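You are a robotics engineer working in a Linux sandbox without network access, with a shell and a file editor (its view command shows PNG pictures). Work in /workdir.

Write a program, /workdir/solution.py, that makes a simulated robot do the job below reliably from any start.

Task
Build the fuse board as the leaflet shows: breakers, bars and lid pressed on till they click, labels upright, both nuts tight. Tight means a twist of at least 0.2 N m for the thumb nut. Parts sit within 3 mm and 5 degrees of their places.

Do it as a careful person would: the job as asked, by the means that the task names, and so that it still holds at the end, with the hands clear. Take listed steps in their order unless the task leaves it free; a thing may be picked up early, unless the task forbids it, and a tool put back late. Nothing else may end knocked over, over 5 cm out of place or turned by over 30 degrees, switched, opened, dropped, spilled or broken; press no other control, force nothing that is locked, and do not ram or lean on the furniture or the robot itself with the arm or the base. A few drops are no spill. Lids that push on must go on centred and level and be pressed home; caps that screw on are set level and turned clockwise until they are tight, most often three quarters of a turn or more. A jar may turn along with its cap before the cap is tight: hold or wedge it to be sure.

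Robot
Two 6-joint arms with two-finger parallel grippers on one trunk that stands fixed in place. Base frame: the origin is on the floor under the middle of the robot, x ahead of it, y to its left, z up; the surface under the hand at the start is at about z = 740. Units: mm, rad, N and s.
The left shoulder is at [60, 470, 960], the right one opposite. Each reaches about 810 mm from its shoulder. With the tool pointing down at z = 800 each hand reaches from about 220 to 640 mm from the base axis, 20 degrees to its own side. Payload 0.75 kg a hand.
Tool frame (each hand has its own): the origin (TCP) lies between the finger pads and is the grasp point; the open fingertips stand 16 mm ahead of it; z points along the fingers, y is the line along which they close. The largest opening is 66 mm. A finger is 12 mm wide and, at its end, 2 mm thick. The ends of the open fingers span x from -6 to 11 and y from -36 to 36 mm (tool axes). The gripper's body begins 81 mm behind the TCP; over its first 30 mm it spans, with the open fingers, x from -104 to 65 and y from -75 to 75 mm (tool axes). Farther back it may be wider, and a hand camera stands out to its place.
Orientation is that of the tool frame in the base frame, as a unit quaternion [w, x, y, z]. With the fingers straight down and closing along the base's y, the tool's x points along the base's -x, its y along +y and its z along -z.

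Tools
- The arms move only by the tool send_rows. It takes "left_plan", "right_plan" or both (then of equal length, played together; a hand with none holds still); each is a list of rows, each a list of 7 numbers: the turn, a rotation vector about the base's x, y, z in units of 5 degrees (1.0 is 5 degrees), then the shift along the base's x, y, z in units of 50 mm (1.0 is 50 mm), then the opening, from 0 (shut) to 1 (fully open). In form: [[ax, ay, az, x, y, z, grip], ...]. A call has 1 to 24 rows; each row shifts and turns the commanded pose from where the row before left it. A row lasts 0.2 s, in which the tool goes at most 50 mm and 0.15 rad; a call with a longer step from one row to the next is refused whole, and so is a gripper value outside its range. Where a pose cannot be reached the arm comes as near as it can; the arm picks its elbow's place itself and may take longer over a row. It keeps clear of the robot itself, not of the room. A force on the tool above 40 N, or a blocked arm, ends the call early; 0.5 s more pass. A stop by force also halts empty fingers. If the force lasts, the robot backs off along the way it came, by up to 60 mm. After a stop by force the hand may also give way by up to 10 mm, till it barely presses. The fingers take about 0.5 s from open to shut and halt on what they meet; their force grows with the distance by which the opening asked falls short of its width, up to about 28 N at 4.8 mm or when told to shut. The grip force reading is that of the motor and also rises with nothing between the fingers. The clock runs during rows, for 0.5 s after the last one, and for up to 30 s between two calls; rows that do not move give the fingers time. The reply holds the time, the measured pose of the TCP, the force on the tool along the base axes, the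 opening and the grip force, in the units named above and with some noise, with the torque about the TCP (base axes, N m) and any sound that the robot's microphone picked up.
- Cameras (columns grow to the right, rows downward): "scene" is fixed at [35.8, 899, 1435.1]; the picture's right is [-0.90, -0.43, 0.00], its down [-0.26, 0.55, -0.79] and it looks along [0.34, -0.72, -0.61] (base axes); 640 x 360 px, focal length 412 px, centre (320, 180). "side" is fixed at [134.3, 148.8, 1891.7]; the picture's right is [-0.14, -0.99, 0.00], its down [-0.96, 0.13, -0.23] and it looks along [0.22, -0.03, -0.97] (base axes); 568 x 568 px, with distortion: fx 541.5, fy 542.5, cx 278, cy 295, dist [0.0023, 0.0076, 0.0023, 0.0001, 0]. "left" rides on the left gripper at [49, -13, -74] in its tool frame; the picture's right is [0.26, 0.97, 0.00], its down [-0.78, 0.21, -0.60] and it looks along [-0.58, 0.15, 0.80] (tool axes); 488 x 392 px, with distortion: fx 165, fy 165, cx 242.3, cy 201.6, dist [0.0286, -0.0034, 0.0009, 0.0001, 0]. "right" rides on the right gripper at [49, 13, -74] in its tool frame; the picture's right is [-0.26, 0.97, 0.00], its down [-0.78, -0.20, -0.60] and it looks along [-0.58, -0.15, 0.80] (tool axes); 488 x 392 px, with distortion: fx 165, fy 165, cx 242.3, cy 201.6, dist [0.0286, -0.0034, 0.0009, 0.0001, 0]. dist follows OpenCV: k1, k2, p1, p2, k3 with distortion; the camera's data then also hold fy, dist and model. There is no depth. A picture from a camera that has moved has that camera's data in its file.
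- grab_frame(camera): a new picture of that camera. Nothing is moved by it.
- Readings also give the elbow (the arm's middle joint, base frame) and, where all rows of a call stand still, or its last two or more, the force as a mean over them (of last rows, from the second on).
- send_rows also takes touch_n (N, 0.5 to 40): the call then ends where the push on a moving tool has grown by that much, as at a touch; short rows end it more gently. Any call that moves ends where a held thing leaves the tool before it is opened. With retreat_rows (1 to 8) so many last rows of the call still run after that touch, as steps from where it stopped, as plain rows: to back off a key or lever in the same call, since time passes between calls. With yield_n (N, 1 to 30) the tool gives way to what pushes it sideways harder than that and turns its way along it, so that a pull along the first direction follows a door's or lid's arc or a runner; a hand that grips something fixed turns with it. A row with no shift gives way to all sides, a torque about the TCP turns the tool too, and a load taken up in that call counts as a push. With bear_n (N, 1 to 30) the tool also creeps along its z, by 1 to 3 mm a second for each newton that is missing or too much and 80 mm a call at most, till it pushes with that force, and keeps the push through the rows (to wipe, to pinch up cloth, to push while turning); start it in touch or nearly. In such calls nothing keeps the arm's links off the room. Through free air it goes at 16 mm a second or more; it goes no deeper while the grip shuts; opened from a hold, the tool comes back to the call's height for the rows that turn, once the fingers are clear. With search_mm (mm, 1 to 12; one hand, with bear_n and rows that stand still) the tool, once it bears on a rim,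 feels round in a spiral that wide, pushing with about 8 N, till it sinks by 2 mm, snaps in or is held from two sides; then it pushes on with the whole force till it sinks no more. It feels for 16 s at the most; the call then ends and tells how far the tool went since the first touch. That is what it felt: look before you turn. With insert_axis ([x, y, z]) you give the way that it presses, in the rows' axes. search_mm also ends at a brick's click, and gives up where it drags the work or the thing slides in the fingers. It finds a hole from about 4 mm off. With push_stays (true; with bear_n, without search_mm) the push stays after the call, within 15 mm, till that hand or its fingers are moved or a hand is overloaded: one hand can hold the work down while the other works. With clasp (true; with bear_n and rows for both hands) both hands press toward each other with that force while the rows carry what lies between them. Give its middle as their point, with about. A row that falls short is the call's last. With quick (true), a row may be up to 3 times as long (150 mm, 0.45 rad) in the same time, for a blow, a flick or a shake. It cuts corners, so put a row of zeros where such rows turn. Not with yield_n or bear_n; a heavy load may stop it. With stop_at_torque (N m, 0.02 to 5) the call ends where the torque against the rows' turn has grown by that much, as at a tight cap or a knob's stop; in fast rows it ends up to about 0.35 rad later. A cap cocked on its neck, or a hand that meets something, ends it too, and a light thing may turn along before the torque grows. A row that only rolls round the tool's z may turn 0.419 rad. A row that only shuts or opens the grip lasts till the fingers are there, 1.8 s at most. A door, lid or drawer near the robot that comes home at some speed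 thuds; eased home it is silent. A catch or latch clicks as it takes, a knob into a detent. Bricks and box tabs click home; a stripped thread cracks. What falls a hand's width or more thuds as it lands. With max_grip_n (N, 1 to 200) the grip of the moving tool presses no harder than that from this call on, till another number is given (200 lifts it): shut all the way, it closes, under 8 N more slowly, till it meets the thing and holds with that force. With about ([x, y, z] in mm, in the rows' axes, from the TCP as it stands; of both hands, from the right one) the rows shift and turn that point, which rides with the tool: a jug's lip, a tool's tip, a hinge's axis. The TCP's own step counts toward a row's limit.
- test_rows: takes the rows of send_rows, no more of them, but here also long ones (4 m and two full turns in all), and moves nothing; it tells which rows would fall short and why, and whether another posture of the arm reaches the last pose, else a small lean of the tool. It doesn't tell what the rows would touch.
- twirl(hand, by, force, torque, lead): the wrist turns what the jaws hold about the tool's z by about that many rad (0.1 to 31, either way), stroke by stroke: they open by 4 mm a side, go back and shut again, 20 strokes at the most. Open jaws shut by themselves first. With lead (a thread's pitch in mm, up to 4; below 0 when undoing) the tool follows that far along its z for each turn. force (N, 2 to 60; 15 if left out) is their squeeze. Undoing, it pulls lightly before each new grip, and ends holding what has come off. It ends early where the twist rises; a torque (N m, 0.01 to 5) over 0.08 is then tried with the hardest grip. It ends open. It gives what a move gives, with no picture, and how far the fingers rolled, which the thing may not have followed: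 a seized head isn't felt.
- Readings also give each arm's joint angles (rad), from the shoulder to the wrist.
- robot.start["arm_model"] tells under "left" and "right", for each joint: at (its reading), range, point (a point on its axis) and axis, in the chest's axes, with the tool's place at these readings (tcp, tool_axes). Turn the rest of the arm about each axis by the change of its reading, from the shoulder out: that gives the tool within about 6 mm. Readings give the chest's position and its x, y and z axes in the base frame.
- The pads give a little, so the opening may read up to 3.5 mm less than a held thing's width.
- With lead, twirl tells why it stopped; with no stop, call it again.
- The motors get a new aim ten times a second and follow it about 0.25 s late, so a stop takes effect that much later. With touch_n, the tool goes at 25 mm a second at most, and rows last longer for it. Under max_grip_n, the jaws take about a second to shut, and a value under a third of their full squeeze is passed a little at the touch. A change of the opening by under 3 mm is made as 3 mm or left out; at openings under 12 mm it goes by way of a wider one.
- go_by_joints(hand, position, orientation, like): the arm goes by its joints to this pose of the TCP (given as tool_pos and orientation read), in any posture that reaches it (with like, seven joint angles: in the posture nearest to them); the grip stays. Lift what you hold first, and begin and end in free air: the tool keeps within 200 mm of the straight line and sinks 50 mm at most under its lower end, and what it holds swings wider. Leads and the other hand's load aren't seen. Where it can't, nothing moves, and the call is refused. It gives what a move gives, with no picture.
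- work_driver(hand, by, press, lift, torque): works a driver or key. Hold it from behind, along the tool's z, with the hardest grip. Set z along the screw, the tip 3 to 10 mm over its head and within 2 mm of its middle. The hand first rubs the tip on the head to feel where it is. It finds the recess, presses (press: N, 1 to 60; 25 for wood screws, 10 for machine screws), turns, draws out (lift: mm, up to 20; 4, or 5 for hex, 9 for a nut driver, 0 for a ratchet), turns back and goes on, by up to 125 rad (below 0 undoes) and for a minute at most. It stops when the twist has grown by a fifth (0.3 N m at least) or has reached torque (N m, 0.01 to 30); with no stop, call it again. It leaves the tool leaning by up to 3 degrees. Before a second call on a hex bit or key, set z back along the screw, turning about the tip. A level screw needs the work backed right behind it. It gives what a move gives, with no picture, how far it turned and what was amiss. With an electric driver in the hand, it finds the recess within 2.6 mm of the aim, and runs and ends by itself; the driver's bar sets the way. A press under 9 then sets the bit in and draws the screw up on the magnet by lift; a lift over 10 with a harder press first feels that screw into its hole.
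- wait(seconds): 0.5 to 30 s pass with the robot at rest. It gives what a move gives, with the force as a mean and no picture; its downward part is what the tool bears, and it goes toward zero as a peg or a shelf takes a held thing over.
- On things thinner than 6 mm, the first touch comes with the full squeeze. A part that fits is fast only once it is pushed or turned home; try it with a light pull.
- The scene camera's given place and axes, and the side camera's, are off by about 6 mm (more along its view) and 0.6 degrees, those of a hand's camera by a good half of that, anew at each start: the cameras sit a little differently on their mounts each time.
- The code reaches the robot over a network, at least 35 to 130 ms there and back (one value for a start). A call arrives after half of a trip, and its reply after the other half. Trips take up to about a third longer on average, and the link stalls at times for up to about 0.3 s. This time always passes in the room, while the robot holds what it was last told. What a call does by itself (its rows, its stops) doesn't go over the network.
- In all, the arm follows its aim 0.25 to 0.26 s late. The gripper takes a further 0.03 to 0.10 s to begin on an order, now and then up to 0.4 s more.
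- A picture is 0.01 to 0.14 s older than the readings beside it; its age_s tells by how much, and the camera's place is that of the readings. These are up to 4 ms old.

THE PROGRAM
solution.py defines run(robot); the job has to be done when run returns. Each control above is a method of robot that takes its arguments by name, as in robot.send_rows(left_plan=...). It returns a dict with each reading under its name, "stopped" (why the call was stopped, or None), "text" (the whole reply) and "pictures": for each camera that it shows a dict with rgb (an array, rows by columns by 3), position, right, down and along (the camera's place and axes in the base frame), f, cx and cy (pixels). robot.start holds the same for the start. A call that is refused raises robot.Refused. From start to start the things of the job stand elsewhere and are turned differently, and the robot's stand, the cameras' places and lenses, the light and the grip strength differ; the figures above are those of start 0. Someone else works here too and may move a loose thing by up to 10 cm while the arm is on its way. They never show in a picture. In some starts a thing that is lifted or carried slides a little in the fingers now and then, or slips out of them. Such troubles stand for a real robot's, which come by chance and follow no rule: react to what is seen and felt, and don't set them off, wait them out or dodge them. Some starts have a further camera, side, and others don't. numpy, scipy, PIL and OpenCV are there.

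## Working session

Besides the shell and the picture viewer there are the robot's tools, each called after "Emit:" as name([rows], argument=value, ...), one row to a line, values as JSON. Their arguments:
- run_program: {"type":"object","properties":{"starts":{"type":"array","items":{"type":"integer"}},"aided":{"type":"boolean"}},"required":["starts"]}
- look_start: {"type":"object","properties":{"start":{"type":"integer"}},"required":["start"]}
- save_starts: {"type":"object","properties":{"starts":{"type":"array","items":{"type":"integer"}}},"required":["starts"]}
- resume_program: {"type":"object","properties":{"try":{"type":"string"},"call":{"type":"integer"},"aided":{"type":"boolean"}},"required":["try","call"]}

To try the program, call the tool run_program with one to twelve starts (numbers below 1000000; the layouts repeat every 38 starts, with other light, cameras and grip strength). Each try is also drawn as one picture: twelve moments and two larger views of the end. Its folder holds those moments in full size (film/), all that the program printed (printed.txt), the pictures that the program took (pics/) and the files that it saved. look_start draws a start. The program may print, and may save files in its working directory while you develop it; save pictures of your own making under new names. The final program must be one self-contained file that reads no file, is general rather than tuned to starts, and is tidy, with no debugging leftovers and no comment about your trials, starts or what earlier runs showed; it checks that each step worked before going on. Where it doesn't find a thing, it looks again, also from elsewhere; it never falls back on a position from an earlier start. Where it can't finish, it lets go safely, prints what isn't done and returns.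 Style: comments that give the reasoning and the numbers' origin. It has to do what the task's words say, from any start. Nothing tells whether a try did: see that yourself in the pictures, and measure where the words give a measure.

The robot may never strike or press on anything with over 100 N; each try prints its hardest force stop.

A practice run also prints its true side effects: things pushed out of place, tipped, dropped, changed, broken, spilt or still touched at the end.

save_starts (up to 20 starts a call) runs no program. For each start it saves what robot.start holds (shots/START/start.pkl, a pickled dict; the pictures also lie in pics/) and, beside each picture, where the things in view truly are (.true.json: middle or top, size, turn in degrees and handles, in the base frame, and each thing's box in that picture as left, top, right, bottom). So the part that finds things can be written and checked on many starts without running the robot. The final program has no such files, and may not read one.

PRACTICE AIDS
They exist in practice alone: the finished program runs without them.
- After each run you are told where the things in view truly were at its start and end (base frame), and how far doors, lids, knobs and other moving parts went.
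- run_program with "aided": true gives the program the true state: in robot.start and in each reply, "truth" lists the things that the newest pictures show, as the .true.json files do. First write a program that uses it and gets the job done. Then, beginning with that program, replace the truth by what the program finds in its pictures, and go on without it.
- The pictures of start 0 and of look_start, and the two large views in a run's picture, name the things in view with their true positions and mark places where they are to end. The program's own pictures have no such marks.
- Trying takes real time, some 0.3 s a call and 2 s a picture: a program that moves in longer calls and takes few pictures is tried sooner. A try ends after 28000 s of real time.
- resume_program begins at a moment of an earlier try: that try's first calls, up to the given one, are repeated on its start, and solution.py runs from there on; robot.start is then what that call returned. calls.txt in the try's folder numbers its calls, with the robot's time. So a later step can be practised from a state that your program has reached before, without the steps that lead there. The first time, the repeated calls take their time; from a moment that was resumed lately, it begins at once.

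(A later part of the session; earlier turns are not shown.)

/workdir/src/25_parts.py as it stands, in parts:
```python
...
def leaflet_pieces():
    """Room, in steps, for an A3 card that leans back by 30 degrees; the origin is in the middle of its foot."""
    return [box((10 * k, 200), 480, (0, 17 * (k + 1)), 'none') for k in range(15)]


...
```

View /workdir/v/a.png

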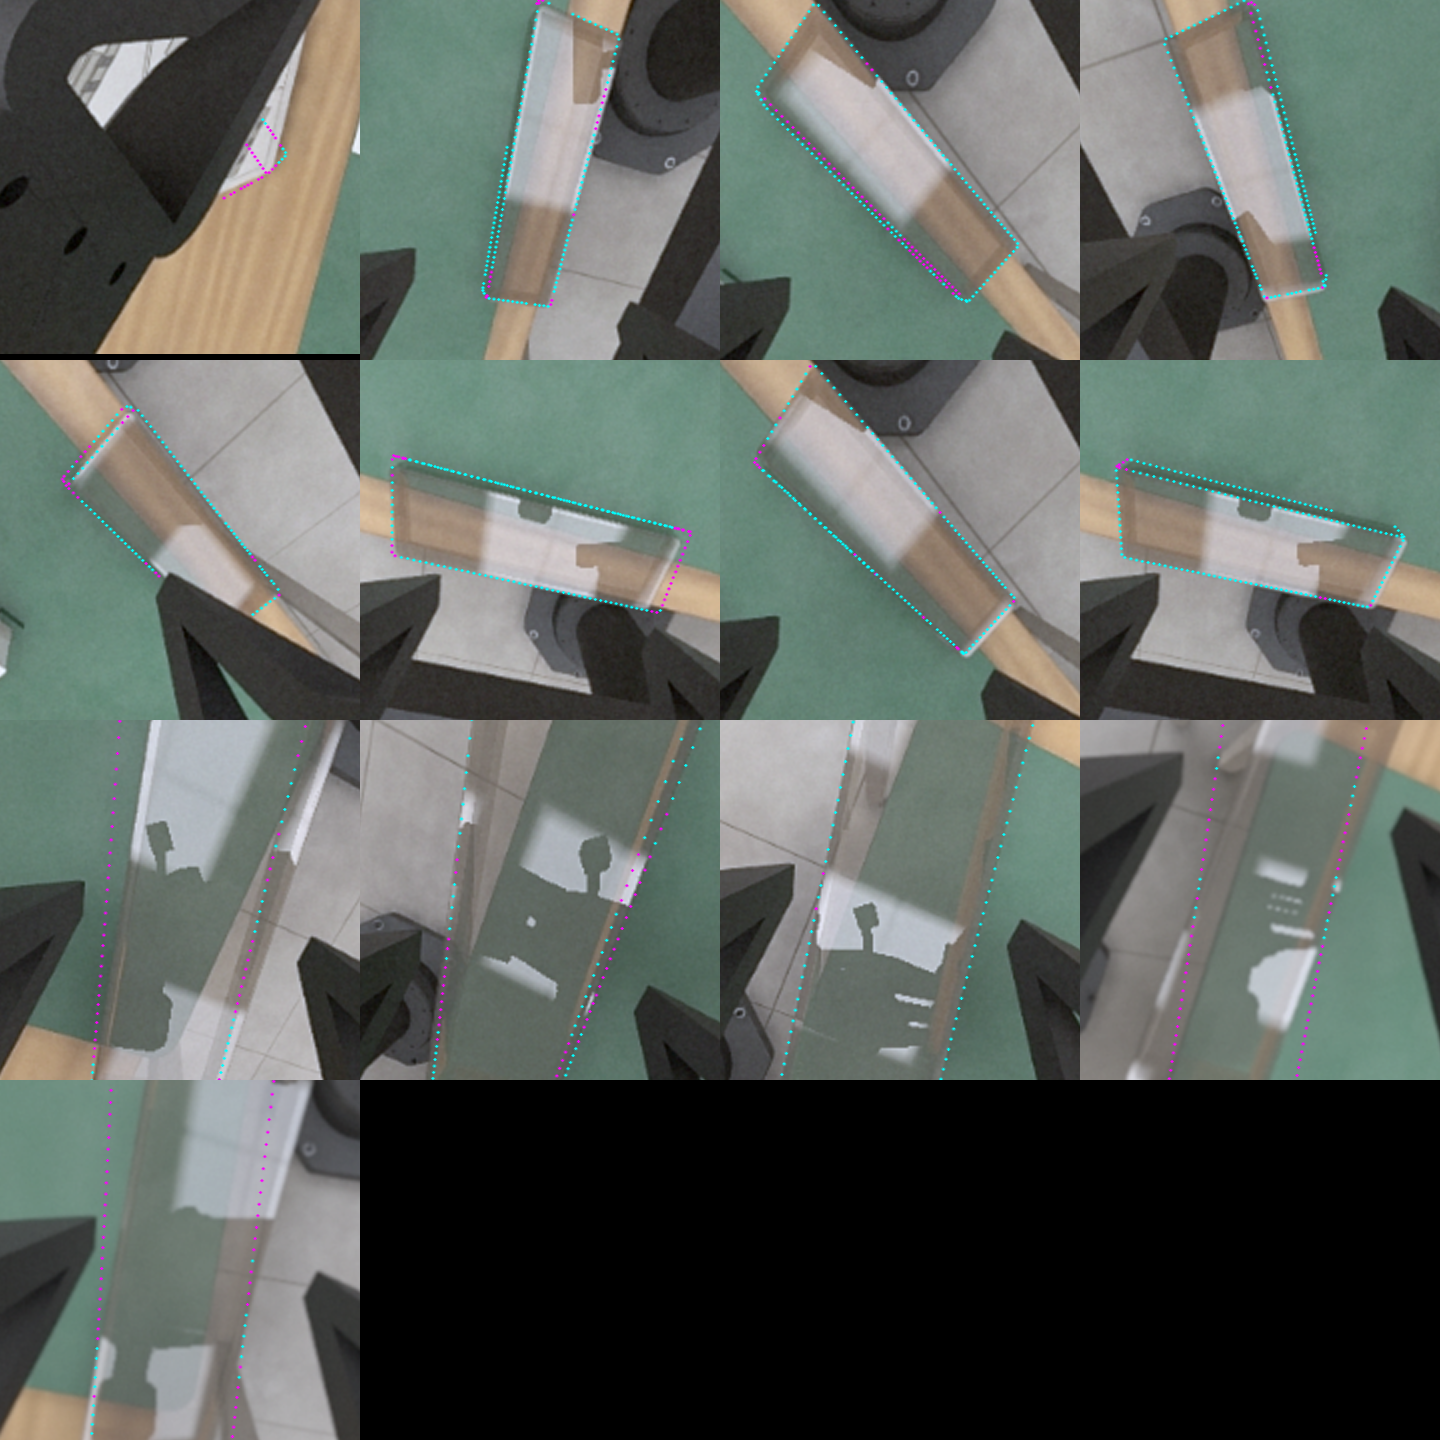

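```bash
cd /workdir; sed -i "s/box((10 \* k, 200), 480,/box((10 * k, 200), 600,/" src/25_parts.py; awk '$1>=100 && $1<=250' runs/018_start204/out.txt | grep -v "line err\|recover\|  put$" | cut -c1-200 | head -150; grep "^ *[0-9]* base" runs/018_start204/out.txt
```

```text
 101    look l fixed 0.63 hand [0.2 0.1 0.2] grommet 41/52 moved [0.2 0.1 0.1][-0.   0.2 -0. ]  part [-0.7 -0.5 32.9][ 0.1 -0.4 -0.4]
 101     hold [-0.  -0.   0.1][0.3 0.  0.1]  shade 1.12
 106    look l fixed 0.65 hand [-0.3 -0.2  0.2] grommet 41/51 moved [-0.2 -0.4 -0. ][ 0.3 -0.3 -0.1]  part [ 1.9 -0.3 32.7][ 0.4 -1.1 -0.1]
 106     hold [-0.1  0.1  0.2][-0.2  0.3 -0. ]  shade 1.10
 112   inserted False
 113    look l fixed 0.66 hand [-0.2 -0.2 -0.2] grommet 46/66 moved [0.1 0.6 0.2][-0.1  1.3 -0.3] 
 113   lies_in True [-0.4  0.  -0.8][ 0.1 -0.  -0.7]
 113 == grommet t 207 wall 381 wait 250 pics 29
 113  pick grommet left cost 13 at [-132.3 -156.8   11.1] tilt 0 w 13 pad [ 0.   0.  13.5] lean 23 > 23 to [-90.1   5.    7. ] True
 115     register 3 True 0.54 [4.4 3.  0. ][ 0.   0.  -0.3] [-0.1  0.1 -0. ][ 0. -0. -0.]
 115     register 2 False 0.55 [ 0.1 -0.  -0. ][-0. -0.  0.] [-3.7  1.  -0.1][ 1.  -0.1  0.4]
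 115    look l fixed 0.53 hand [ 2.3 -0.2 -2.3] grommet 53/67 moved [-1.2  0.8 -0. ][ 0.2  0.  -0.2] 
 118     holds 11.8 33.1
 121    look l fixed 0.58 hand [-4.  -0.9  0.8] grommet 32/37 moved [-4.1 -0.9  0.4][ 1.1 -0.2  0. ]  part [-4.7  2.4 44.4][ 1.2 -0.2  0.2]
 121     hold [0.  0.1 0.3][ 0.1 -0.9 -0.1]  shade 1.11
 123    look l fixed 0.56 hand [-0.   0.   0.1] grommet 32/36 moved [-0.1  0.1 -0.1][ 0.5 -0.3  0.4]  part [-2.1  0.4 32.3][ 2.1 -0.1  0.4]
 123     hold [-0.1  0.1  0.1][ 0.3 -0.5 -0.3]  shade 1.09
 128    look l fixed 0.54 hand [-0.2 -0.3  0.3] grommet 32/36 moved [-0.2 -0.2  0.3][ 0.3 -0.3  0.2]  part [-0.   0.5 33.8][ 0.3 -0.4  0.4]
 128     hold [-0.  0. -0.][ 0.2 -0.4 -0. ]  shade 1.12
 133    look l fixed 0.54 hand [-0.1  0.3  0.2] grommet 33/36 moved [-0.1  0.3  0.1][-0.1 -0.   0.2]  part [-1.2  2.5 33.7][-0.6 -0.9  0.6]
 133     hold [-0.   0.   0.1][ 0.1  0.2 -0.1]  shade 1.09
 140   inserted False
 141    look l fixed 0.60 hand [-0.1 -0.2 -0.1] grommet 35/44 moved [ 0.5 -0.2  0.1][ 0.3  0.1 -0.8] 
 141   lies_in True [ 0.  -0.5  0.2][-0.1 -1.1 -0.4]
 141 == grommet t 250 wall 435 wait 297 pics 35
 141  pick grommet right cost 34 at [-145.5 -246.8    6.1] tilt 90 w 28 pad [-2.5  0.  11.2] lean 8 > 8 to [-141.8 -194.4    6.3] False
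 144     register 4 True 0.58 [ 3.7 -3.8 -0. ][-0.  -0.   0.2] [ 0.5 -0.   0. ][-0.   0.   0.1]
 144     register 3 False 0.57 [-0.1 -0.2  0. ][-0.  0.  0.] [-0.5 -0.1 -0. ][-0.  -0.   0.9]
 144    look r fixed 0.38 hand [-1.7  3.2 -0.9] grommet 84/111 moved [-0.7  1.1  0.1][-0.  -0.   0.7] 
 147     holds 28.1 33.1
 149    look r fixed 0.51 hand [ 1.3 -0.6  0.1] grommet 55/78 moved [ 0.8 -0.4 -0.4][-0.4 -0.7 -0.1] 
 149     hold [-0.7  0.1  0.4][0.1 0.7 0.1]  shade 0.91
 153  pick grommet left cost 24 at [-149.9 -189.4    6.3] tilt 90 w 28 pad [-2.5  0.  11.2] lean 38 > 52 to [-143.5  192.4    0. ] False
 156     register 4 True 0.61 [ 1.4  0.6 -0. ][-0. -0.  0.] [-0.1 -0.1  0. ][-0.  -0.  -0.4]
 156     register 3 False 0.61 [ 0. -0.  0.][-0. -0. -0.] [-1.3 -1.2 -0.1][ 0.1 -0.1 -0.6]
 156    look l fixed 0.57 hand [ 4.4  1.7 -1.2] grommet 84/107 moved [0.6 0.7 0.2][-0.2  0.1  0.3] 
 159     holds 28.1 32.8
 161    look l fixed 0.51 hand [-2.5 -0.8  2.3] grommet 85/89 moved [-2.7 -2.4  1.2][ 2.3 -1.1  0.5] 
 161     hold [-0.1  0.1  1.8][-0.3  3.   0. ]  shade 1.00
 165  pick grommet left cost 11 at [-143.6  192.3   11.2] tilt 0 w 13 pad [ 0.   0.  13.5] lean 0 > 0 to [-88.9 -66.9   7. ] True
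 167    look l fixed 0.64 hand [-1.  -1.  -0.3] grommet 61/81 moved [-0.5 -0.1  0. ][-0.3 -0.  -0.1] 
 170     holds 11.8 32.8
 172    look l fixed 0.55 hand [ 1.2 -0.2 -1.2] grommet 38/52 moved [ 1.3  0.4 -2. ][-0.1 -0.5 -0.2]  part [ 1.1  0.1 41.9][-0.1 -0.8 -0.6]
 172     hold [-0.6 -0.   0.8][0.3 0.3 0.1]  shade 0.77
 172 !! grommet: the grommet is upside down
 176    look l fixed 0.56 hand [ 0.1 -0.3  0.7] grommet 44/61 moved [ 0.  -0.4  0.6][ 0.2 -0.2  0.5] 
 176     hold [-0.1  0.1  0.1][ 0.2  0.4 -0.2]  shade 1.30
 180  pick grommet left cost 37 at [-39.9 192.2  11.2] tilt 180 w 13 pad [0. 0. 9.] lean 8 > 8 to [-213.7 -146.1   22.4] False
 182    look l fixed 0.57 hand [-1.1  0.5 -0.2] grommet 61/75 moved [ 0.2  1.  -0. ][-0.  -0.2 -0.3] 
 185     holds 11.8 32.7
 187     register 4 True 0.43 [-7.9 -0.4  0. ][-0.  0. -0.] [ 0. -0. -0.][ 0. -0. -0.]
 187     register 3 False 0.51 [ 0.2 -0.2  0. ][-0.  0.  0.] [8.1 0.3 0.8][ 0.  -0.3 -0.2]
 187    look l fixed 0.36 hand [ 1.  -0.1 -0.7] grommet 45/66 moved [ 1.2 -0.5 -1.3][ 0.2  0.2 -0.3] 
 187     hold [-0.3 -0.1  0.7][0.1 0.3 0.3] refused [-0.2 -0.1  0.6][0.1 0.2 0.3] shade 1.35
 191  pick grommet right cost 30 at [-215.3 -145.8   11.2] tilt 180 w 13 pad [0. 0. 9.] lean 38 > 52 to [-214.6 -381.9   14.2] False
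 194    look r fixed 0.65 hand [0.2 0.1 0. ] grommet 6/113 moved [0.1 0.9 0. ][ 0.   0.  -0.2] 
 194 !! grommet: the grommet is not where it was
 194   seek
 196    look r fixed 0.62 hand [-1.4  0.9  0.4]  
 198    look r fixed 0.72 hand [ 0.8 -0.1 -0.6]  
 198     take grommet True [-157.2 -220.9   11.2] share 0.68 of 1 tilt 0 gain 723/460 [-0.5  0.5  0. ][-0.1 -0.  -0.1]
 198   seek
 198  pick grommet right cost 10 at [-157.2 -220.9   11.2] tilt 0 w 13 pad [ 0.   0.  13.5] lean 23 > 22 to [-89.2 -66.7   7. ] True
 200    look r fixed 0.57 hand [ 0.  -0.4  0.5] grommet 58/66 moved [ 0.2 -0.4  0.1][-0.1  0.4 -0.1] 
 204     holds 11.8 32.6
 207    look r fixed 0.54 hand [0.3 1.  0.1] grommet 41/47 moved [0.3 0.2 0.7][ 0.2 -0.5  0.5]  part [ 0.8 -2.2 45.8][ 0.2 -0.7  0.6]
 207     hold [-0.5 -0.  -0.9][-0.2 -0.  -0.6]  shade 0.91
 209    look r fixed 0.57 hand [-0.   0.1  0.2] grommet 41/47 moved [-0.   0.1  0.3][-0.1 -0.2  0.2]  part [-2.7 -2.  28.8][-0.6 -0.4  0.7]
 209     hold [ 0.   0.  -0.1][-0.1 -0.1 -0.3]  shade 0.92
 214    look r fixed 0.59 hand [-0.2 -0.3 -0.2] grommet 39/44 moved [-0.2 -0.3 -0.3][-0.4  0.  -0.1]  part [-1.  -1.9 29.1][-0.9 -0.5  0.2]
 214     hold [-0.1  0.   0.2][-0.  -0.4  0.1]  shade 0.93
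 219    look r fixed 0.58 hand [0.3 0.1 0.1] grommet 40/45 moved [0.3 0.1 0.1][-0.5  0.  -0.3]  part [-0.7 -0.7 30.8][-0.7 -0.8  0.1]
 219     hold [ 0.  -0.  -0.1][-0.1 -0.6  0.2]  shade 0.89
 223    look r fixed 0.56 hand [-0.  0.  0.] grommet 40/45 moved [-0.  0. -0.][ 0.1  0.  -0.2]  part [-1.6 -0.8 31.9][ 0.2 -1.4 -0.1]
 223     hold [-0.  0. -0.][-0.   0.1  0.1]  shade 0.88
 228    look r fixed 0.56 hand [ 0.1 -0.   0.4] grommet 40/45 moved [ 0.1 -0.   0.4][ 0.   0.  -0.1]  part [-0.3  0.4 33.6][ 0.   0.2 -0.5]
 228     hold [ 0. -0. -0.][-0.   0.   0.1]  shade 0.91
 232     press 5 F [11.2, 12.2, 9.4] z 30.0  part [0.6 0.4 3.8][ 0.5 -0.9 -0.1]
 235   inserted False
 236    look r fixed 0.59 hand [-0.2  0.  -0.4] grommet 54/62 moved [-0.3  0.2  0.2][-1.7 -0.3  0.3] 
 238    look r fixed 0.71 hand [-0.2 -0.9 -0.8] grommet 52/60 moved [-0.   0.2 -1.4][ 0.6  0.1 -0.3] 
 238   lies_in True [0.2 0.4 2.7][-0.6 -1.1  0. ]
 238   thumb
 241    look l fixed 0.64 hand [-0.3 -1.2  0.1] grommet 23/33 moved [-0. -0.  0.][ 0.1 -0.1 -0.1] 
 243     press 12 F [9.5, -10.4, 15.4] z 42.4 
 246    look l fixed 0.70 hand [-0.2 -0.3  0.5] grommet 32/38 moved [-0.2 -0.2 -1.7][ 1.6 -0.6 -0.3] 
 246   lies_in True [-0.1 -0.2  1. ][ 1.2 -1.8 -0.2]
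 246 == neutral t 433 wall 716 wait 552 pics 58
 246  pick neutral left cost 26 at [-199.9   29.8    6.6] tilt 89 w 55 pad [-2.5  0.  22. ] lean 8 > 8 to [-136.2  204.2    7. ] False
 248    look l fixed 0.64 hand [-0.3  1.3 -0.3] neutral 148/195 moved [ 0.1 -0.2  0. ][ 0.  -0.   0.1] 
  20 base [-583.2  -47.3 -755.7] grommet [-132, -157, 11] t0 | grommet [-250, -84, -1] t90 | grommet [-242, 103, 6] t8 | neutral [-200, 29, 7] t90 | earth [-231, -303, 5] t96 | main [85, -407, 16] t88 | trip [-62, -215, 38] t0 | orange [48, -265, 38] t0 | blue [48, -205, 38] t0 | blue [-62, -364, 38] t1 | green [-62, -275, 38] t0 | green [-62, -319, 38] t0 | blank [-233, -163, 9] t81 | comb [-188, 146, 13] t1 | sleeve [-201, -254, 20] t0 | sleeve [12, -306, 20] t0 | cover [-8, 410, 23] t1 | nut [-154, -123, 9] t0 | nut [12, -415, 2] t8 | lid [-210, 394, 6] t10
```

```bash
cd /workdir; wc -l src/*; cat src/70_job*
```

```text
    84 src/10_base.py
   118 src/20_shape.py
   128 src/25_parts.py
   286 src/30_sight.py
   133 src/35_belief.py
   119 src/40_arm.py
   181 src/45_scene.py
   316 src/47_find.py
    61 src/48_room.py
   207 src/50_motion.py
   241 src/60_plan.py
   750 src/70_job.py
  2624 total


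# ---------------------------------------------------------------- the job

# By kind, in mm over the seat: where it is lined up; for each rim on its way, where it can catch on it and below
# which it is past it; and where the fingers must have room to let it go. Then whether it clicks.
Fit = collections.namedtuple('Fit', 'over rims loose clicks')
FITS = {'grommet': Fit(45, [(23, 16)], 2, False), 'comb': Fit(42, [(8.3, 6)], 6, True),
        'sleeve': Fit(75, [(53, 49)], 2, False), 'cover': Fit(45, [(13, 6.5)], 2, False),
        'nut': Fit(35, [(10.6, 9.6)], 8, False), 'lid': Fit(36, [(5.1, 8)], 2, True),
        **{kind: Fit(34, [(8.8, 6.5)], 3, True) for kind in ('neutral', 'earth')},
        **{kind: Fit(85, [(33.3, 28), (7.4, 7.4)], 2, True) for kind in MODULES}}
# A module passes its first rim this far aside, clear of its neighbour and of the comb's trough.
MODULE_ASIDE = np.array([2, -3, 0])
# Breakers click at about 20 N, the bars, the comb and the lid at 25 N. Friction in the joints takes a third off
# these pushes, and the robot stops by itself at 40 N.
PUSHES = 12, 20, 28, 36, 44, 52
# Shut on nothing, the jaws read less than this; the thinnest hold is 7 mm.
EMPTY = 3
# The nuts' thread: its pitch in mm, and the turns from where a nut stands on its end till it is tight.
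PITCH, NUT_TURNS = 1.2, 6.1
# At full stretch the arms are too weak to click a bar in. They are strong enough if the housing is no further
# ahead than this, and either in front of the robot's middle or at least so far to one side.
NEAR_X, NEAR_Y = 530, 100
# The places on the mat at which the first pictures are aimed, then those for a further search.
SURVEY = ([('right', x, y) for x, y in ((0, -400), (-200, -400), (-200, -180), (-40, -200))]
          + [('left', x, y) for x, y in ((-70, 60), (-200, 70), (-200, 330), (0, 330))])
BEAT = np.array([(x, y, 0) for x in (-220, -70, 80) for y in (-400, -250, -90, 70, 230, 390)], float)


def way_out(T):
    """As near to straight up as the open fingers can go without brushing what is between them."""
    return unit(Z - T[:3, 1] * T[2, 1])


def groove_shade(view, grommet):
    """How bright the middle of a grommet's top is beside its flanges: 1.05 or more, but 0.85 in the groove that
    only its underside has."""
    strips = np.array([[(x, y, 22.4) for y in range(-8, 9)] for x in (-4.2, 0, 4.2)])
    left, middle, right = view.read(view.project(place(grommet.T, strips))).mean(2)
    return np.median(2 * (middle + 0.5) / (left + right + 1))


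def misfit(part, seat):
    """How far a part is from its seat: across and upward in mm, and in degrees."""
    shift = part.middle - place(seat.T, part.shape.middle)
    return norm(shift[:2]), shift[2], norm(gap(nearest_alike(part.kind, part.T, seat.T), seat.T)[3:]) / DEG


class Job:
    def __init__(self, robot):
        self.robot, self.scene = robot, Scene(robot.start)
        self.belief, self.housing = self.scene.belief, self.scene.housing
        self.arms = {name: Arm(robot, self.scene, name) for name in self.scene.hands}
        self.parked, self.in_hand, self.chances = set(), None, 0

    @property
    def sky(self):
        """The room for long moves: above all that may stand on the table."""
        return Room(self.scene.hazards + [Thing('clutter', np.eye(4))])

    @property
    def clicked(self):
        """Whether a click was heard since this step began."""
        return any(arm.clicks for arm in self.arms.values())

    # ------------------------------------------------------------ moving about

    def park(self, arm):
        if arm.name not in self.parked:
            arm.travel(self.scene.base.T @ pose(DOWN, (300, -450 * arm.tool.side, 1030)), self.sky, OPEN)
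            self.parked.add(arm.name)

    def use(self, name):
        """An arm to work with, once the other is out of its way."""
        self.park(self.arms['left' if name == 'right' else 'right'])
        self.parked.discard(name)
        return self.arms[name]

    # ------------------------------------------------------------ looking

    def view_from(self, point, sight, charge, name=None):
        """Takes a hand, the named one if it can, to where a point lies at sight in its frame. Returns its arm."""
        planner = Planner(self.scene)
        wanted = [other == name if name else other not in self.parked for other in planner.names]
        name, T = planner.pointing(point, sight, OPEN, charge - np.c_[wanted] * (20 if name else 2))
        arm = self.use(name)
        arm.travel(T, self.sky, OPEN)
        return arm

    def view_of(self, point, heading, name=None):
        """A view from 180 mm above, with the camera facing about that way."""
        return self.view_from(point, Z * 180, 3 * ATTITUDES[:, :2, 0] @ (np.cos(heading), np.sin(heading)), name)

    def view_aslant(self, point, name=None):
        """A close view between the open fingers, about 50 degrees off the vertical."""
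        sight = np.array([-35, 0, 55])
        return self.view_from(point, sight, 25 * np.abs(ATTITUDES[:, 2] @ unit(sight) + 0.65), name)

    def survey(self):
        scene, shots, evidence = self.scene, [], []
        for name, arm in self.arms.items():
            scene.see(arm.hand, self.robot.start['pictures'][name])
            arm.sync()
        for name, x, y in SURVEY:
            arm = self.view_of(np.array([x, y, 0]), 0, name)
            picture = self.robot.grab_frame(camera=arm.name)['pictures'][arm.name]
            scene.see(arm.hand, picture)
            shots.append((arm.hand, arm.tool.q, picture))
        # The first pictures are fitted once more with all that the later ones taught about the arms.
        for hand, q, picture in shots:
            hand.tool.q = q
            view = scene.see(hand, picture).view
            view.freeze()
            evidence.append(Evidence(view))
        for arm in self.arms.values():
            arm.note(arm.reply)
        scene.surveyed = True
        Search(scene, evidence).find(scene.parts)
        self.seek(scene.parts, np.array([80, -330, 0]), 3, evidence)

    def seek(self, parts, near, views, evidence=()):
        """Looks for lost parts from ever new places, beginning near a point."""
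        evidence, near = list(evidence), np.zeros(3) if near is None else near * (1, 1, 0)
        places = [near, near] + 2 * list(BEAT[np.argsort(norm(BEAT - near, axis=1))])
        for k, point in enumerate(places[:views]):
            if all(part.local is not None for part in parts):
                return
            try:
                view = self.view_of(point, 2.4 * k + dice.normal(0, 0.3)).look().view
            except Trouble:
                continue
            view.freeze()
            evidence.append(Evidence(view))
            if len(evidence) > 1:
                Search(self.scene, evidence[-4:], fallen=True).find(self.scene.lost)

    def retrieve(self, part):
        """Seeks a lost part where it was last seen, then where it may have been taken for another, then all over."""
        self.seek([part], part.last, 2)
        for other in self.scene.loose:
            if part.local is None and other.local is not None and TELLTALE[other.kind] == TELLTALE[part.kind]:
                with contextlib.suppress(Trouble):
                    self.revisit(other)
                self.seek([other], other.last, 2)
        self.seek([part], part.last, 2 + 2 * len(BEAT))

    def search(self, view, unknown):
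        """A search in one view for some parts, with all other things in their places."""
        search = Search(self.scene, [Evidence(view)], fallen=True)
        search.explain([thing for thing in self.scene.things if thing not in unknown])
        return search

    def look(self, arm):
        """Takes a picture. Parts that are lost, or have gone from their places, are sought in it."""
        edges = arm.look()
        doubtful = [part for part in self.scene.loose if part is not self.in_hand
                    and edges.agreement(part)[1] < 0.25 * edges.agreement(part)[0] - 5]
        if doubtful or self.scene.lost:
            search = self.search(edges.view, doubtful)
            for part in doubtful:
                if search.judge(part)[0] < -CLEAR_GAIN:
                    part.lose()
            search.find(self.scene.lost, (0.55,))
        return edges

    def confirm(self, part, edges, *guesses):
        """Seeks a part in a picture: where it is thought to be, then at some other poses, then all over."""
        search = self.search(edges.view, [part])
        if part.local is None:
            return search.find([part])
        T, before = part.T, self.belief.memory()
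        share, (gain, area, _, _) = edge_share(part, edges.agreement(part)), search.judge(part)
        plausible = gain > 0 and (search.likeliest(part) == T).all()
        # A nut's paint tells little of how it lies, and its round outline fits half of its edges any way up.
        if part.kind == 'nut' and share < 0.75 and gain > -CLEAR_GAIN:
            if search.take(part, [T, *guesses, *search.tumbled(part)], 0.55):
                return
            self.belief.recall(before)
        if plausible and share > 0.5:
            return
        # With its paint there but few of its edges, it stays where it is unless it fits clearly better elsewhere.
        least = share + 0.08 if plausible and gain > 0.25 * area and share > 0.25 else 0
        part.lose()
        if not any(search.judge(Thing(part.kind, guess))[0] > 0 and search.take(part, [guess], max(least, 0.45))
                   for guess in (T, *guesses)):
            search.find([part], sorted({max(bar, least) for bar in BARS}, reverse=True))
        if least and part.local is None:
            self.belief.recall(before)

    def revisit(self, part):
        """Goes to look at a part. Tells whether it is where it was thought to be."""
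        T = part.T
        self.belief.loosen(part, spreads(2, 3))
        self.confirm(part, self.look(self.view_of(part.middle, dice.uniform(0, 7))))
        return part.local is not None and norm(gap(T, nearest_alike(part.kind, part.T, T)) / spreads(4, 8)) < 1

    def check_hold(self, arm):
        """Looks how the part now lies in the fingers. That it has slid far is believed only if it fits clearly better."""
        part, belief = arm.hand.held, self.belief
        if arm.hand.opening < EMPTY:
            raise Trouble(f'the {part.kind} is no longer in the hand')
        belief.loosen(part, spreads((0.7, 0.2, 0.7), (0.6, 1.2, 0.6)), PADS)
        edges = self.look(arm)
        (shown, matched), before = edges.agreement(part), belief.memory()
        if matched < 0.6 * shown:
            belief.loosen(part, spreads((5, 1.5, 5), (3, 9, 3)), PADS)
            belief.seek(edges.view, self.scene.things, [part], 0.8)
            shown, again = belief.fit([edges.view], self.scene.things, [part])[0].agreement(part)
            if again < max(1.5 * matched + 5, 0.45 * shown):
                belief.recall(before)
        return edges.view

    def touched(self, arm):
        """A push bends the arm in ways that its readings don't tell. The mat can slide, and the housing on it."""
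        self.belief.loosen(arm.tool, np.repeat([0, 0.003], 6))
        self.belief.loosen(self.scene.base, spreads((0.4, 0.4, 0), (0, 0, 0.04)))
        self.belief.loosen(self.housing, spreads((0.3, 0.3, 0), (0, 0, 0.1)))

    # ------------------------------------------------------------ picking and placing

    def grip(self, arm, T, width, room):
        """Comes down to T from above it and shuts the jaws on something so wide."""
        leeway = room.leeway(T[None], np.array([min(width + PLAY, OPEN)]))[0]
        # The spare room is shared between the fingers' insides and outsides.
        opening, height = width + PLAY + (0, 2, 4, 7, 10)[leeway], (arm.tool.T - T)[:3, 3] @ way_out(T)
        arm.line(shifted(T, way_out(T) * 0.75 * height), speed=10, opening=opening)
        arm.settle(T)
        blocked = norm(gap(arm.tool.T, T)[:3]) > 4.5
        if not blocked:
            arm.jaws(0)
        # The pads give by up to 3.5 mm.
        if blocked or not -5 < arm.hand.opening - width < 3:
            self.withdraw(arm, opening, room)
            raise Trouble('the fingers missed their hold')

    def withdraw(self, arm, opening, room):
        arm.jaws(opening)
        arm.line(arm.above(arm.tool.T, room, HOVER, way_out(arm.tool.T)), speed=16)

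    def pick(self, leg):
        arm, part = self.use(leg.hand), leg.part
        part.local = leg.start
        # Unless this leg works, another grasp is liked better next time.
        part.failed.append((leg.hand, leg.grasp))
        T = part.T @ leg.grasp
        arm.travel(arm.above(T, Planner(self.scene, part).room, HOVER, way_out(T)), self.sky, OPEN)
        self.belief.loosen(part, spreads((2, 2, 0), (0, 0, 3)))
        self.confirm(part, self.look(arm))
        if part.local is not None:
            part.local = nearest_alike(part.kind, part.T, leg.start)
        if part.local is None or (np.abs(gap(T, part.T @ leg.grasp)) > spreads(10, 12)).any():
            raise Trouble(f'the {part.kind} is not where it was')
        room = Planner(self.scene, part).room
        self.grip(arm, part.T @ leg.grasp, leg.width, room)
        # The jaws bring the part to their middle and square to the pads; along them it stays as it lay.
        planned, axis = leg.grasp @ pose(p=PADS), leg.grasp[:3, 1]
        shift, turn = gap(planned, inv(part.T) @ arm.tool.T @ pose(p=PADS)).reshape(2, 3)
        part.local = pose(p=PADS) @ inv(nudged(planned, np.r_[shift - axis * (axis @ shift), axis * (axis @ turn)]))
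        part.parent, arm.hand.held = arm.tool, part
        self.belief.admit(part, spreads((0.8, 0.4, 0.8), (0.6, 1, 0.6)), PADS)
        return arm, room

    def release(self, arm, room, spare):
        part = arm.hand.held
        with contextlib.suppress(Stop):
            arm.press(arm.tool.T, 0, rows=2, rest=0)
        part.local, part.parent, arm.hand.held = part.T, self.scene.bench, None
        self.belief.admit(part, spreads(1.5, 3))
        self.withdraw(arm, arm.hand.opening + spare, room)

    def put(self, arm, spot, room):
        part = arm.hand.held
        arm.travel(arm.above(spot @ inv(part.local), room, 25), self.sky)
        self.check_hold(arm)
        if Planner(self.scene, part).room.headroom(place(spot, part.shape.skin), 0, 0) < -3:
            raise Trouble(f'the place for the {part.kind} is taken')
        arm.line(*shifted(spot, np.outer((15, -1.5), Z)) @ inv(part.local), speed=9, touch=True)
        if part.middle[2] - place(spot, part.shape.middle)[2] > 5:
            raise Trouble(f'something is under the {part.kind}')
< truncated lines 295-479 >
...iew, part) < 0.95 - 0.13 * part.upsets:
                part.local, part.upsets = part.local @ overturned('grommet'), part.upsets + 1
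                raise Trouble('the grommet is upside down')
            return at(height - 8, aside)

        def dip(start, entry, shift):
            arm.line(start, at(entry + 10, shift), speed=12)
            check()
            arm.line(at(entry + 5, shift), speed=4)
            if norm((off() - shift)[:2]) > 1.1:
                arm.line(at(entry + 3, shift), speed=4)
            arm.line(at(entry + 1, shift), at(max(entry - 10, 2 if module else -1), shift), speed=4, touch=True)

        def sink():
            """The rest of the way from below the last rim. Tells whether the part may be let go."""
            if off()[2] > 9 and not module:
                arm.line(at(off()[2] - 4), at(-1), speed=6, touch=True)
            if module and not -1.5 < off()[1] < 2.5:
                return False
            # The comb is held off its middle, so it is pressed in later, as is what overloaded the arm before.
            if fit.clicks and part.kind != 'comb' and off()[2] < 10 and not overloaded:
                self.push(arm, at(0, lead))
            elif off()[2] > 2:
                arm.press(shifted(at(0), Z * off()[2]), 5)
            # A module that goes down without a click has slid out of its slot, and would slide so again.
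            if module and not self.clicked and off()[2] < 1.5 and abs(off()[1]) > 1.2:
                lead[1] -= 0.6 * off()[1]
                return False
            if part.shape.radius > 25 and not self.clicked:
                # With one end caught, a long part turns in the fingers, which then go down as if it were in.
                self.touched(arm)
                check()
            return off()[2] < max(fit.loose + 1.5, 6.5 * module, 5) and norm(gap(part.T, seat.T)[3:5]) * part.shape.radius < 2.5

        # The arm is too soft to slide a part about on a rim, so one that catches is lifted and tried again.
        rims, aim, lead, misses, overloaded = [], np.zeros(3), np.zeros(3), 0, False
        while not self.clicked:
            if misses > 13:
                raise Trouble(f'the {part.kind} does not go into its seat')
            try:
                if rims:
                    start = shifted(arm.tool.T, Z * max(rims[0][0] + 8 - off()[2], 1))
                else:
                    rims, start = list(fit.rims), line_up()
                (entry, inside), shift = rims[0], aim + MODULE_ASIDE * (len(rims) > 1)
                dip(start, entry, shift)
                # Heights are known only to a millimetre or two, so the bound gives a little with every miss.
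                if off()[2] < inside + 0.2 * misses:
                    if len(rims) > 1:
                        rims, aim = rims[1:], np.zeros(3)
                        continue
                    if sink():
                        break
                # A caught part slides a little. The next try starts half that way back, and further out on a spiral.
                spiral = spin(2, 2.4 * misses) @ X * 0.45 * np.sqrt(misses + 1)
                aim, misses = spiral + np.clip(shift - off(), -3, 3) * (0.5, 0.5, 0), misses + 1
                # It may also have turned between the pads, and has so for sure if it stands well over the rim.
                misses += 3 * (off()[2] > entry + 5)
                self.belief.loosen(part, spreads(0, (0, 100 / part.shape.radius, 0)), PADS)
            except Stop:
                rims, misses, overloaded = [], misses + 5, True
            self.touched(arm)
        self.release(arm, room, PLAY + 1)

    def thumb(self, part):
        """Presses a part that lies in its seat with the shut fingertips. Returns the arm that did it."""
        top = (4, 0, NOSE_TOP) if part.kind in MODULES else (0, 0, 2 * part.shape.middle[2])
        planner = Planner(self.scene)
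        name, T = planner.pointing(place(part.T, top) + Z * 5, FINGERTIP, 0, 0, rise=30, pushing=2)
        arm, grasp = self.use(name), inv(part.T) @ shifted(T, -Z * 5)
        arm.travel(arm.above(T, planner.room, 20), self.sky, 0)
        self.look(arm)
        with contextlib.suppress(Stop):
            arm.line(shifted(part.T @ grasp, Z * 12), part.T @ grasp, speed=7, touch=True)
            self.push(arm, shifted(part.T @ grasp, -Z * 5), PUSHES if FITS[part.kind].clicks else PUSHES[:1])
            arm.press(arm.tool.T, 0, rows=2, rest=0)
        arm.line(arm.above(arm.tool.T, planner.room, HOVER), speed=16)
        self.belief.loosen(part, spreads((0.5, 0.5, 3), 2))
        return arm

    def lies_in(self, arm, part, seat):
        """Looks whether a part that was let go is over its seat and below the rim."""
        fit, nut = FITS[part.kind], part.kind == 'nut'
        guesses = [shifted(seat.T, Z * fit.loose)] + [seat.T @ overturned('nut')] * nut
        self.confirm(part, self.look(self.view_aslant(part.middle, arm.name) if nut else arm), *guesses)
        if part.local is None:
            raise Trouble(f'the {part.kind} is not to be seen at its seat')
        if nut and misfit(part, seat)[1] < 1.5:
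            # Only on its head does a nut slide all the way down the stud.
            part.local = guesses[1]
        elif not nut and misfit(part, seat)[1] > 1:
            # A picture from above tells little of heights.
            self.belief.loosen(part, spreads((0, 0, 1.5), 0))
            self.look(self.view_aslant(part.middle, arm.name))
        across, up, turn = misfit(part, seat)
        return across < 4.5 and turn < 14 and up < fit.rims[-1][1] + 1.5

    def wring(self, arm, nut, poses, pause):
        """Turns a nut through some poses, 5 degrees apart, and counts the signs running that it is tight: a twist
        of 0.12 N m more than on the free nut, one of 0.24 more, and pads that roll aside on it."""
        start, signs = place(arm.tool.T, PADS), nut.signs
        # A tight nut may roll out of the pads, which ends the move.
        nut.signs += 1
        # A push helps the thread to catch, and later keeps the hand from lifting the housing.
        force, speed = -Z * (4 if nut.turns < 1.5 else 2.5), 44 if poses[0, 2, 2] < -0.99 else 34
        arm.follow(arm.tool.joints(poses), speed, pause, opening=0, force=force, touch=True)
        if abs(arm.hand.opening - NUT_WIDTH) > 3:
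            raise Trouble('the fingers have lost the nut')
        twist, rolled = arm.twist - np.median(nut.torques), norm((place(arm.tool.T, PADS) - start)[:2]) > 3
        new = sum(map(int, (twist > 0.12, twist > 0.24, rolled and not pause)))
        nut.signs, nut.torques = (signs + new) * (new > 0), nut.torques + [arm.twist]
        nut.local = shifted(nut.local, -Z * PITCH * len(poses) / 72 * (nut.turns < NUT_TURNS))
        nut.turns += len(poses) / 72

    def bout(self, arm, nut, stroke):
        """Turns a nut by about two turns, stroke by stroke, or till there are three signs that it is tight."""
        begun = nut.turns
        while True:
            poses = stroke()
            late = nut.signs or nut.turns + len(poses) / 72 > NUT_TURNS - 0.5
            if late:
                arm.jaws(0)
                if abs(arm.hand.opening - NUT_WIDTH) > 3:
                    raise Trouble('the fingers missed the nut')
            # Near the end it goes by 25 degrees at a time, and after each sign the fingers take a fresh hold.
            for piece in np.array_split(np.arange(1, len(poses)), (len(poses) - 1) // 5 if late else 1):
                self.wring(arm, nut, poses[piece], 0 if late else 2)
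                if nut.signs:
                    break
            if nut.signs >= 3 or nut.turns > begun + 1.9:
                return
            arm.follow(arm.tool.joints(stroke()[piece[-1]::-1]), 44, pause=2, rest=0, opening=NUT_OPENING)

    def screw(self, nut, seat):
        """Turns a nut down on its stud, with a look before each bout. Tells whether it is tight."""
        planner = Planner(self.scene, nut)
        name, poses = planner.strokes(seat.T)
        arm, poses = self.use(name), inv(seat.T) @ poses

        def stroke():
            return shifted(seat.T @ poses, Z * np.clip(misfit(nut, seat)[1], 0, 8))

        while nut.signs < 3 and nut.turns < NUT_TURNS + 1.5:
            arm.travel(arm.above(stroke()[0], planner.room, 25), self.sky, NUT_OPENING)
            self.touched(arm)
            self.belief.loosen(nut, spreads((0.3, 0.3, 0.3), 0))
            self.look(arm)
            arm.line(shifted(stroke()[0], Z * 15), speed=12)
            arm.settle(stroke()[0])
            try:
                self.bout(arm, nut, stroke)
            finally:
                self.withdraw(arm, NUT_OPENING, planner.room)
        hard, nut.signs = nut.signs >= 3, 0
        if hard and nut.turns > NUT_TURNS - 0.7:
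            return True
        # The count and the twist disagree, so its height decides. If it stays down however far the hand turns,
        # then weak pads slip on it.
        self.belief.loosen(nut, spreads((0, 0, 4), 0))
        self.look(self.view_aslant(nut.middle, name))
        up = misfit(nut, seat)[1]
        nut.turns, nut.downs = NUT_TURNS - max(up, 0) / PITCH, nut.downs + (up < 1.5)
        if up > 6 and not hard:
            # It has not caught the thread.
            nut.local, nut.parent, nut.turns = nut.T, self.scene.bench, None
            self.belief.admit(nut, spreads(2, 3))
        return up < 1.5 and (hard or nut.downs > 1)

    def still_on(self, nut):
        """Looks whether a nut that has given trouble is still on its stud."""
        if self.search(self.look(self.view_aslant(nut.middle)).view, [nut]).judge(nut)[0] < -CLEAR_GAIN:
            nut.lose()
            nut.parent, nut.turns = self.scene.bench, None
        return nut.turns is not None

    def finish(self, arm, part, seat):
        """Checks a part that was let go at its seat, and does what is left to do. Tells whether it is home."""
        for presses in range(3):
            if self.clicked or not self.lies_in(arm, part, seat):
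                return self.clicked
            across, up, turn = misfit(part, seat)
            if part.kind == 'nut':
                # From now on it is only turned: to pull at it would lift the housing.
                part.local, part.parent, part.turns = shifted(seat.local, Z * 7.5), self.housing, 0
                self.belief.admit(part, spreads((0.3, 0.3, 1), 0.5))
                return self.screw(part, seat)
            down = up < (1.8 if part.kind == 'grommet' else 2.5) and turn < min(5, 3 / part.shape.radius / DEG)
            if down and not FITS[part.kind].clicks:
                return True
            # What a press has not helped is taken out again. The cover is open where the thumb would press.
            if presses == (2 if FITS[part.kind].clicks and not down else 1) or part.kind in ('cover', 'sleeve'):
                break
            arm = self.thumb(part)
        if part.kind == 'grommet' and 1.8 < up < 5:
            # Its groove is 3 mm deep, so it stands on its head.
            part.local = part.T @ overturned('grommet')
        return False

    # ------------------------------------------------------------ the steps

    def plan(self, parts, seat):
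        fit = FITS[parts[0].kind]
        for skews in SKEWS:
            leg = min((Planner(self.scene, part).first_leg(shifted(seat.T, Z * fit.loose), fit.over, fit.clicks, skews)
                       for part in parts), key=lambda leg: leg.cost)
            if np.isfinite(leg.cost):
                break
        return leg

    def candidates(self, kind):
        """The part that was begun with, or else all of its kind that aren't built in; sought if none is known."""
        parts = [self.in_hand] if self.in_hand else [p for p in self.scene.parts if p.kind == kind and p.seat is None]
        if all(part.local is None for part in parts):
            self.retrieve(parts[0])
        return [part for part in parts if part.local is not None]

    def advance(self, parts, seat):
        """Takes one of some like parts one leg further. Tells whether it is then home."""
        if parts[0].turns is not None:
            return self.still_on(parts[0]) and self.screw(parts[0], seat)
        if self.chances and misfit(parts[0], seat)[0] < 10:
            # It was left at its seat when something went wrong, and may only need a press.
            chances, self.chances = self.chances, self.chances - 1
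            home = self.finish(self.view_of(parts[0].middle, chances * 2), parts[0], seat)
            self.chances = 0
            return home
        leg = self.plan(parts, seat)
        if not np.isfinite(leg.cost):
            self.make_room(leg.part, seat)
            return False
        part = self.in_hand = leg.part
        if not leg.last:
            self.carry(leg)
            return False
        arm, room = self.pick(leg)
        seat = Frame(nearest_alike(part.kind, seat.local, inv(self.housing.T) @ leg.goal), self.housing)
        self.chances = 2
        self.insert(arm, seat, room)
        home, self.chances = self.finish(arm, part, seat), 0
        return home

    def mount(self, kind, seat):
        """One step of the leaflet. Tells whether it is done."""
        self.in_hand, self.chances = None, 0
        for arm in self.arms.values():
            arm.clicks = 0
        for _ in range(16):
            parts = self.candidates(kind)
            if not parts:
                print(f'No {kind} is to be seen.')
                break
            try:
                home = self.advance(parts, seat)
            except Trouble as trouble:
                print(f'{kind}: {trouble}')
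                self.recover()
                home = self.clicked
            if home:
                part = self.in_hand
                part.local, part.parent, part.seat = seat.local, self.housing, seat
                self.belief.admit(part, spreads((0.5, 1, 0.5), 0.5))
                return True
        return False

    def build(self):
        left, scene = list(SEATS), self.scene
        try:
            self.survey()
            x, y, z = home = inv(scene.base.T)[:3, 3]
            aside = 0 if abs(y) < NEAR_Y / 4 else np.sign(y) * max(abs(y), NEAR_Y)
            self.move_mat(self.housing, np.array([min(x, NEAR_X), aside, z]))
            while left and self.mount(left[0][0], Frame(left[0][1], self.housing)):
                left.pop(0)
            # The mat goes back where it was, by a fin of the cover if that is on.
            self.move_mat(next((thing for thing in scene.built if thing.kind == 'cover'), self.housing), home)
        except Trouble as trouble:
            print(trouble)
        for arm in self.arms.values():
            self.let_go(arm)
            with contextlib.suppress(Trouble):
                self.park(arm)
        print('Not done: ' + ', '.join(kind for kind, _ in left) if left else 'The fuse board is built.')


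def run(robot):
    Job(robot).build()
```

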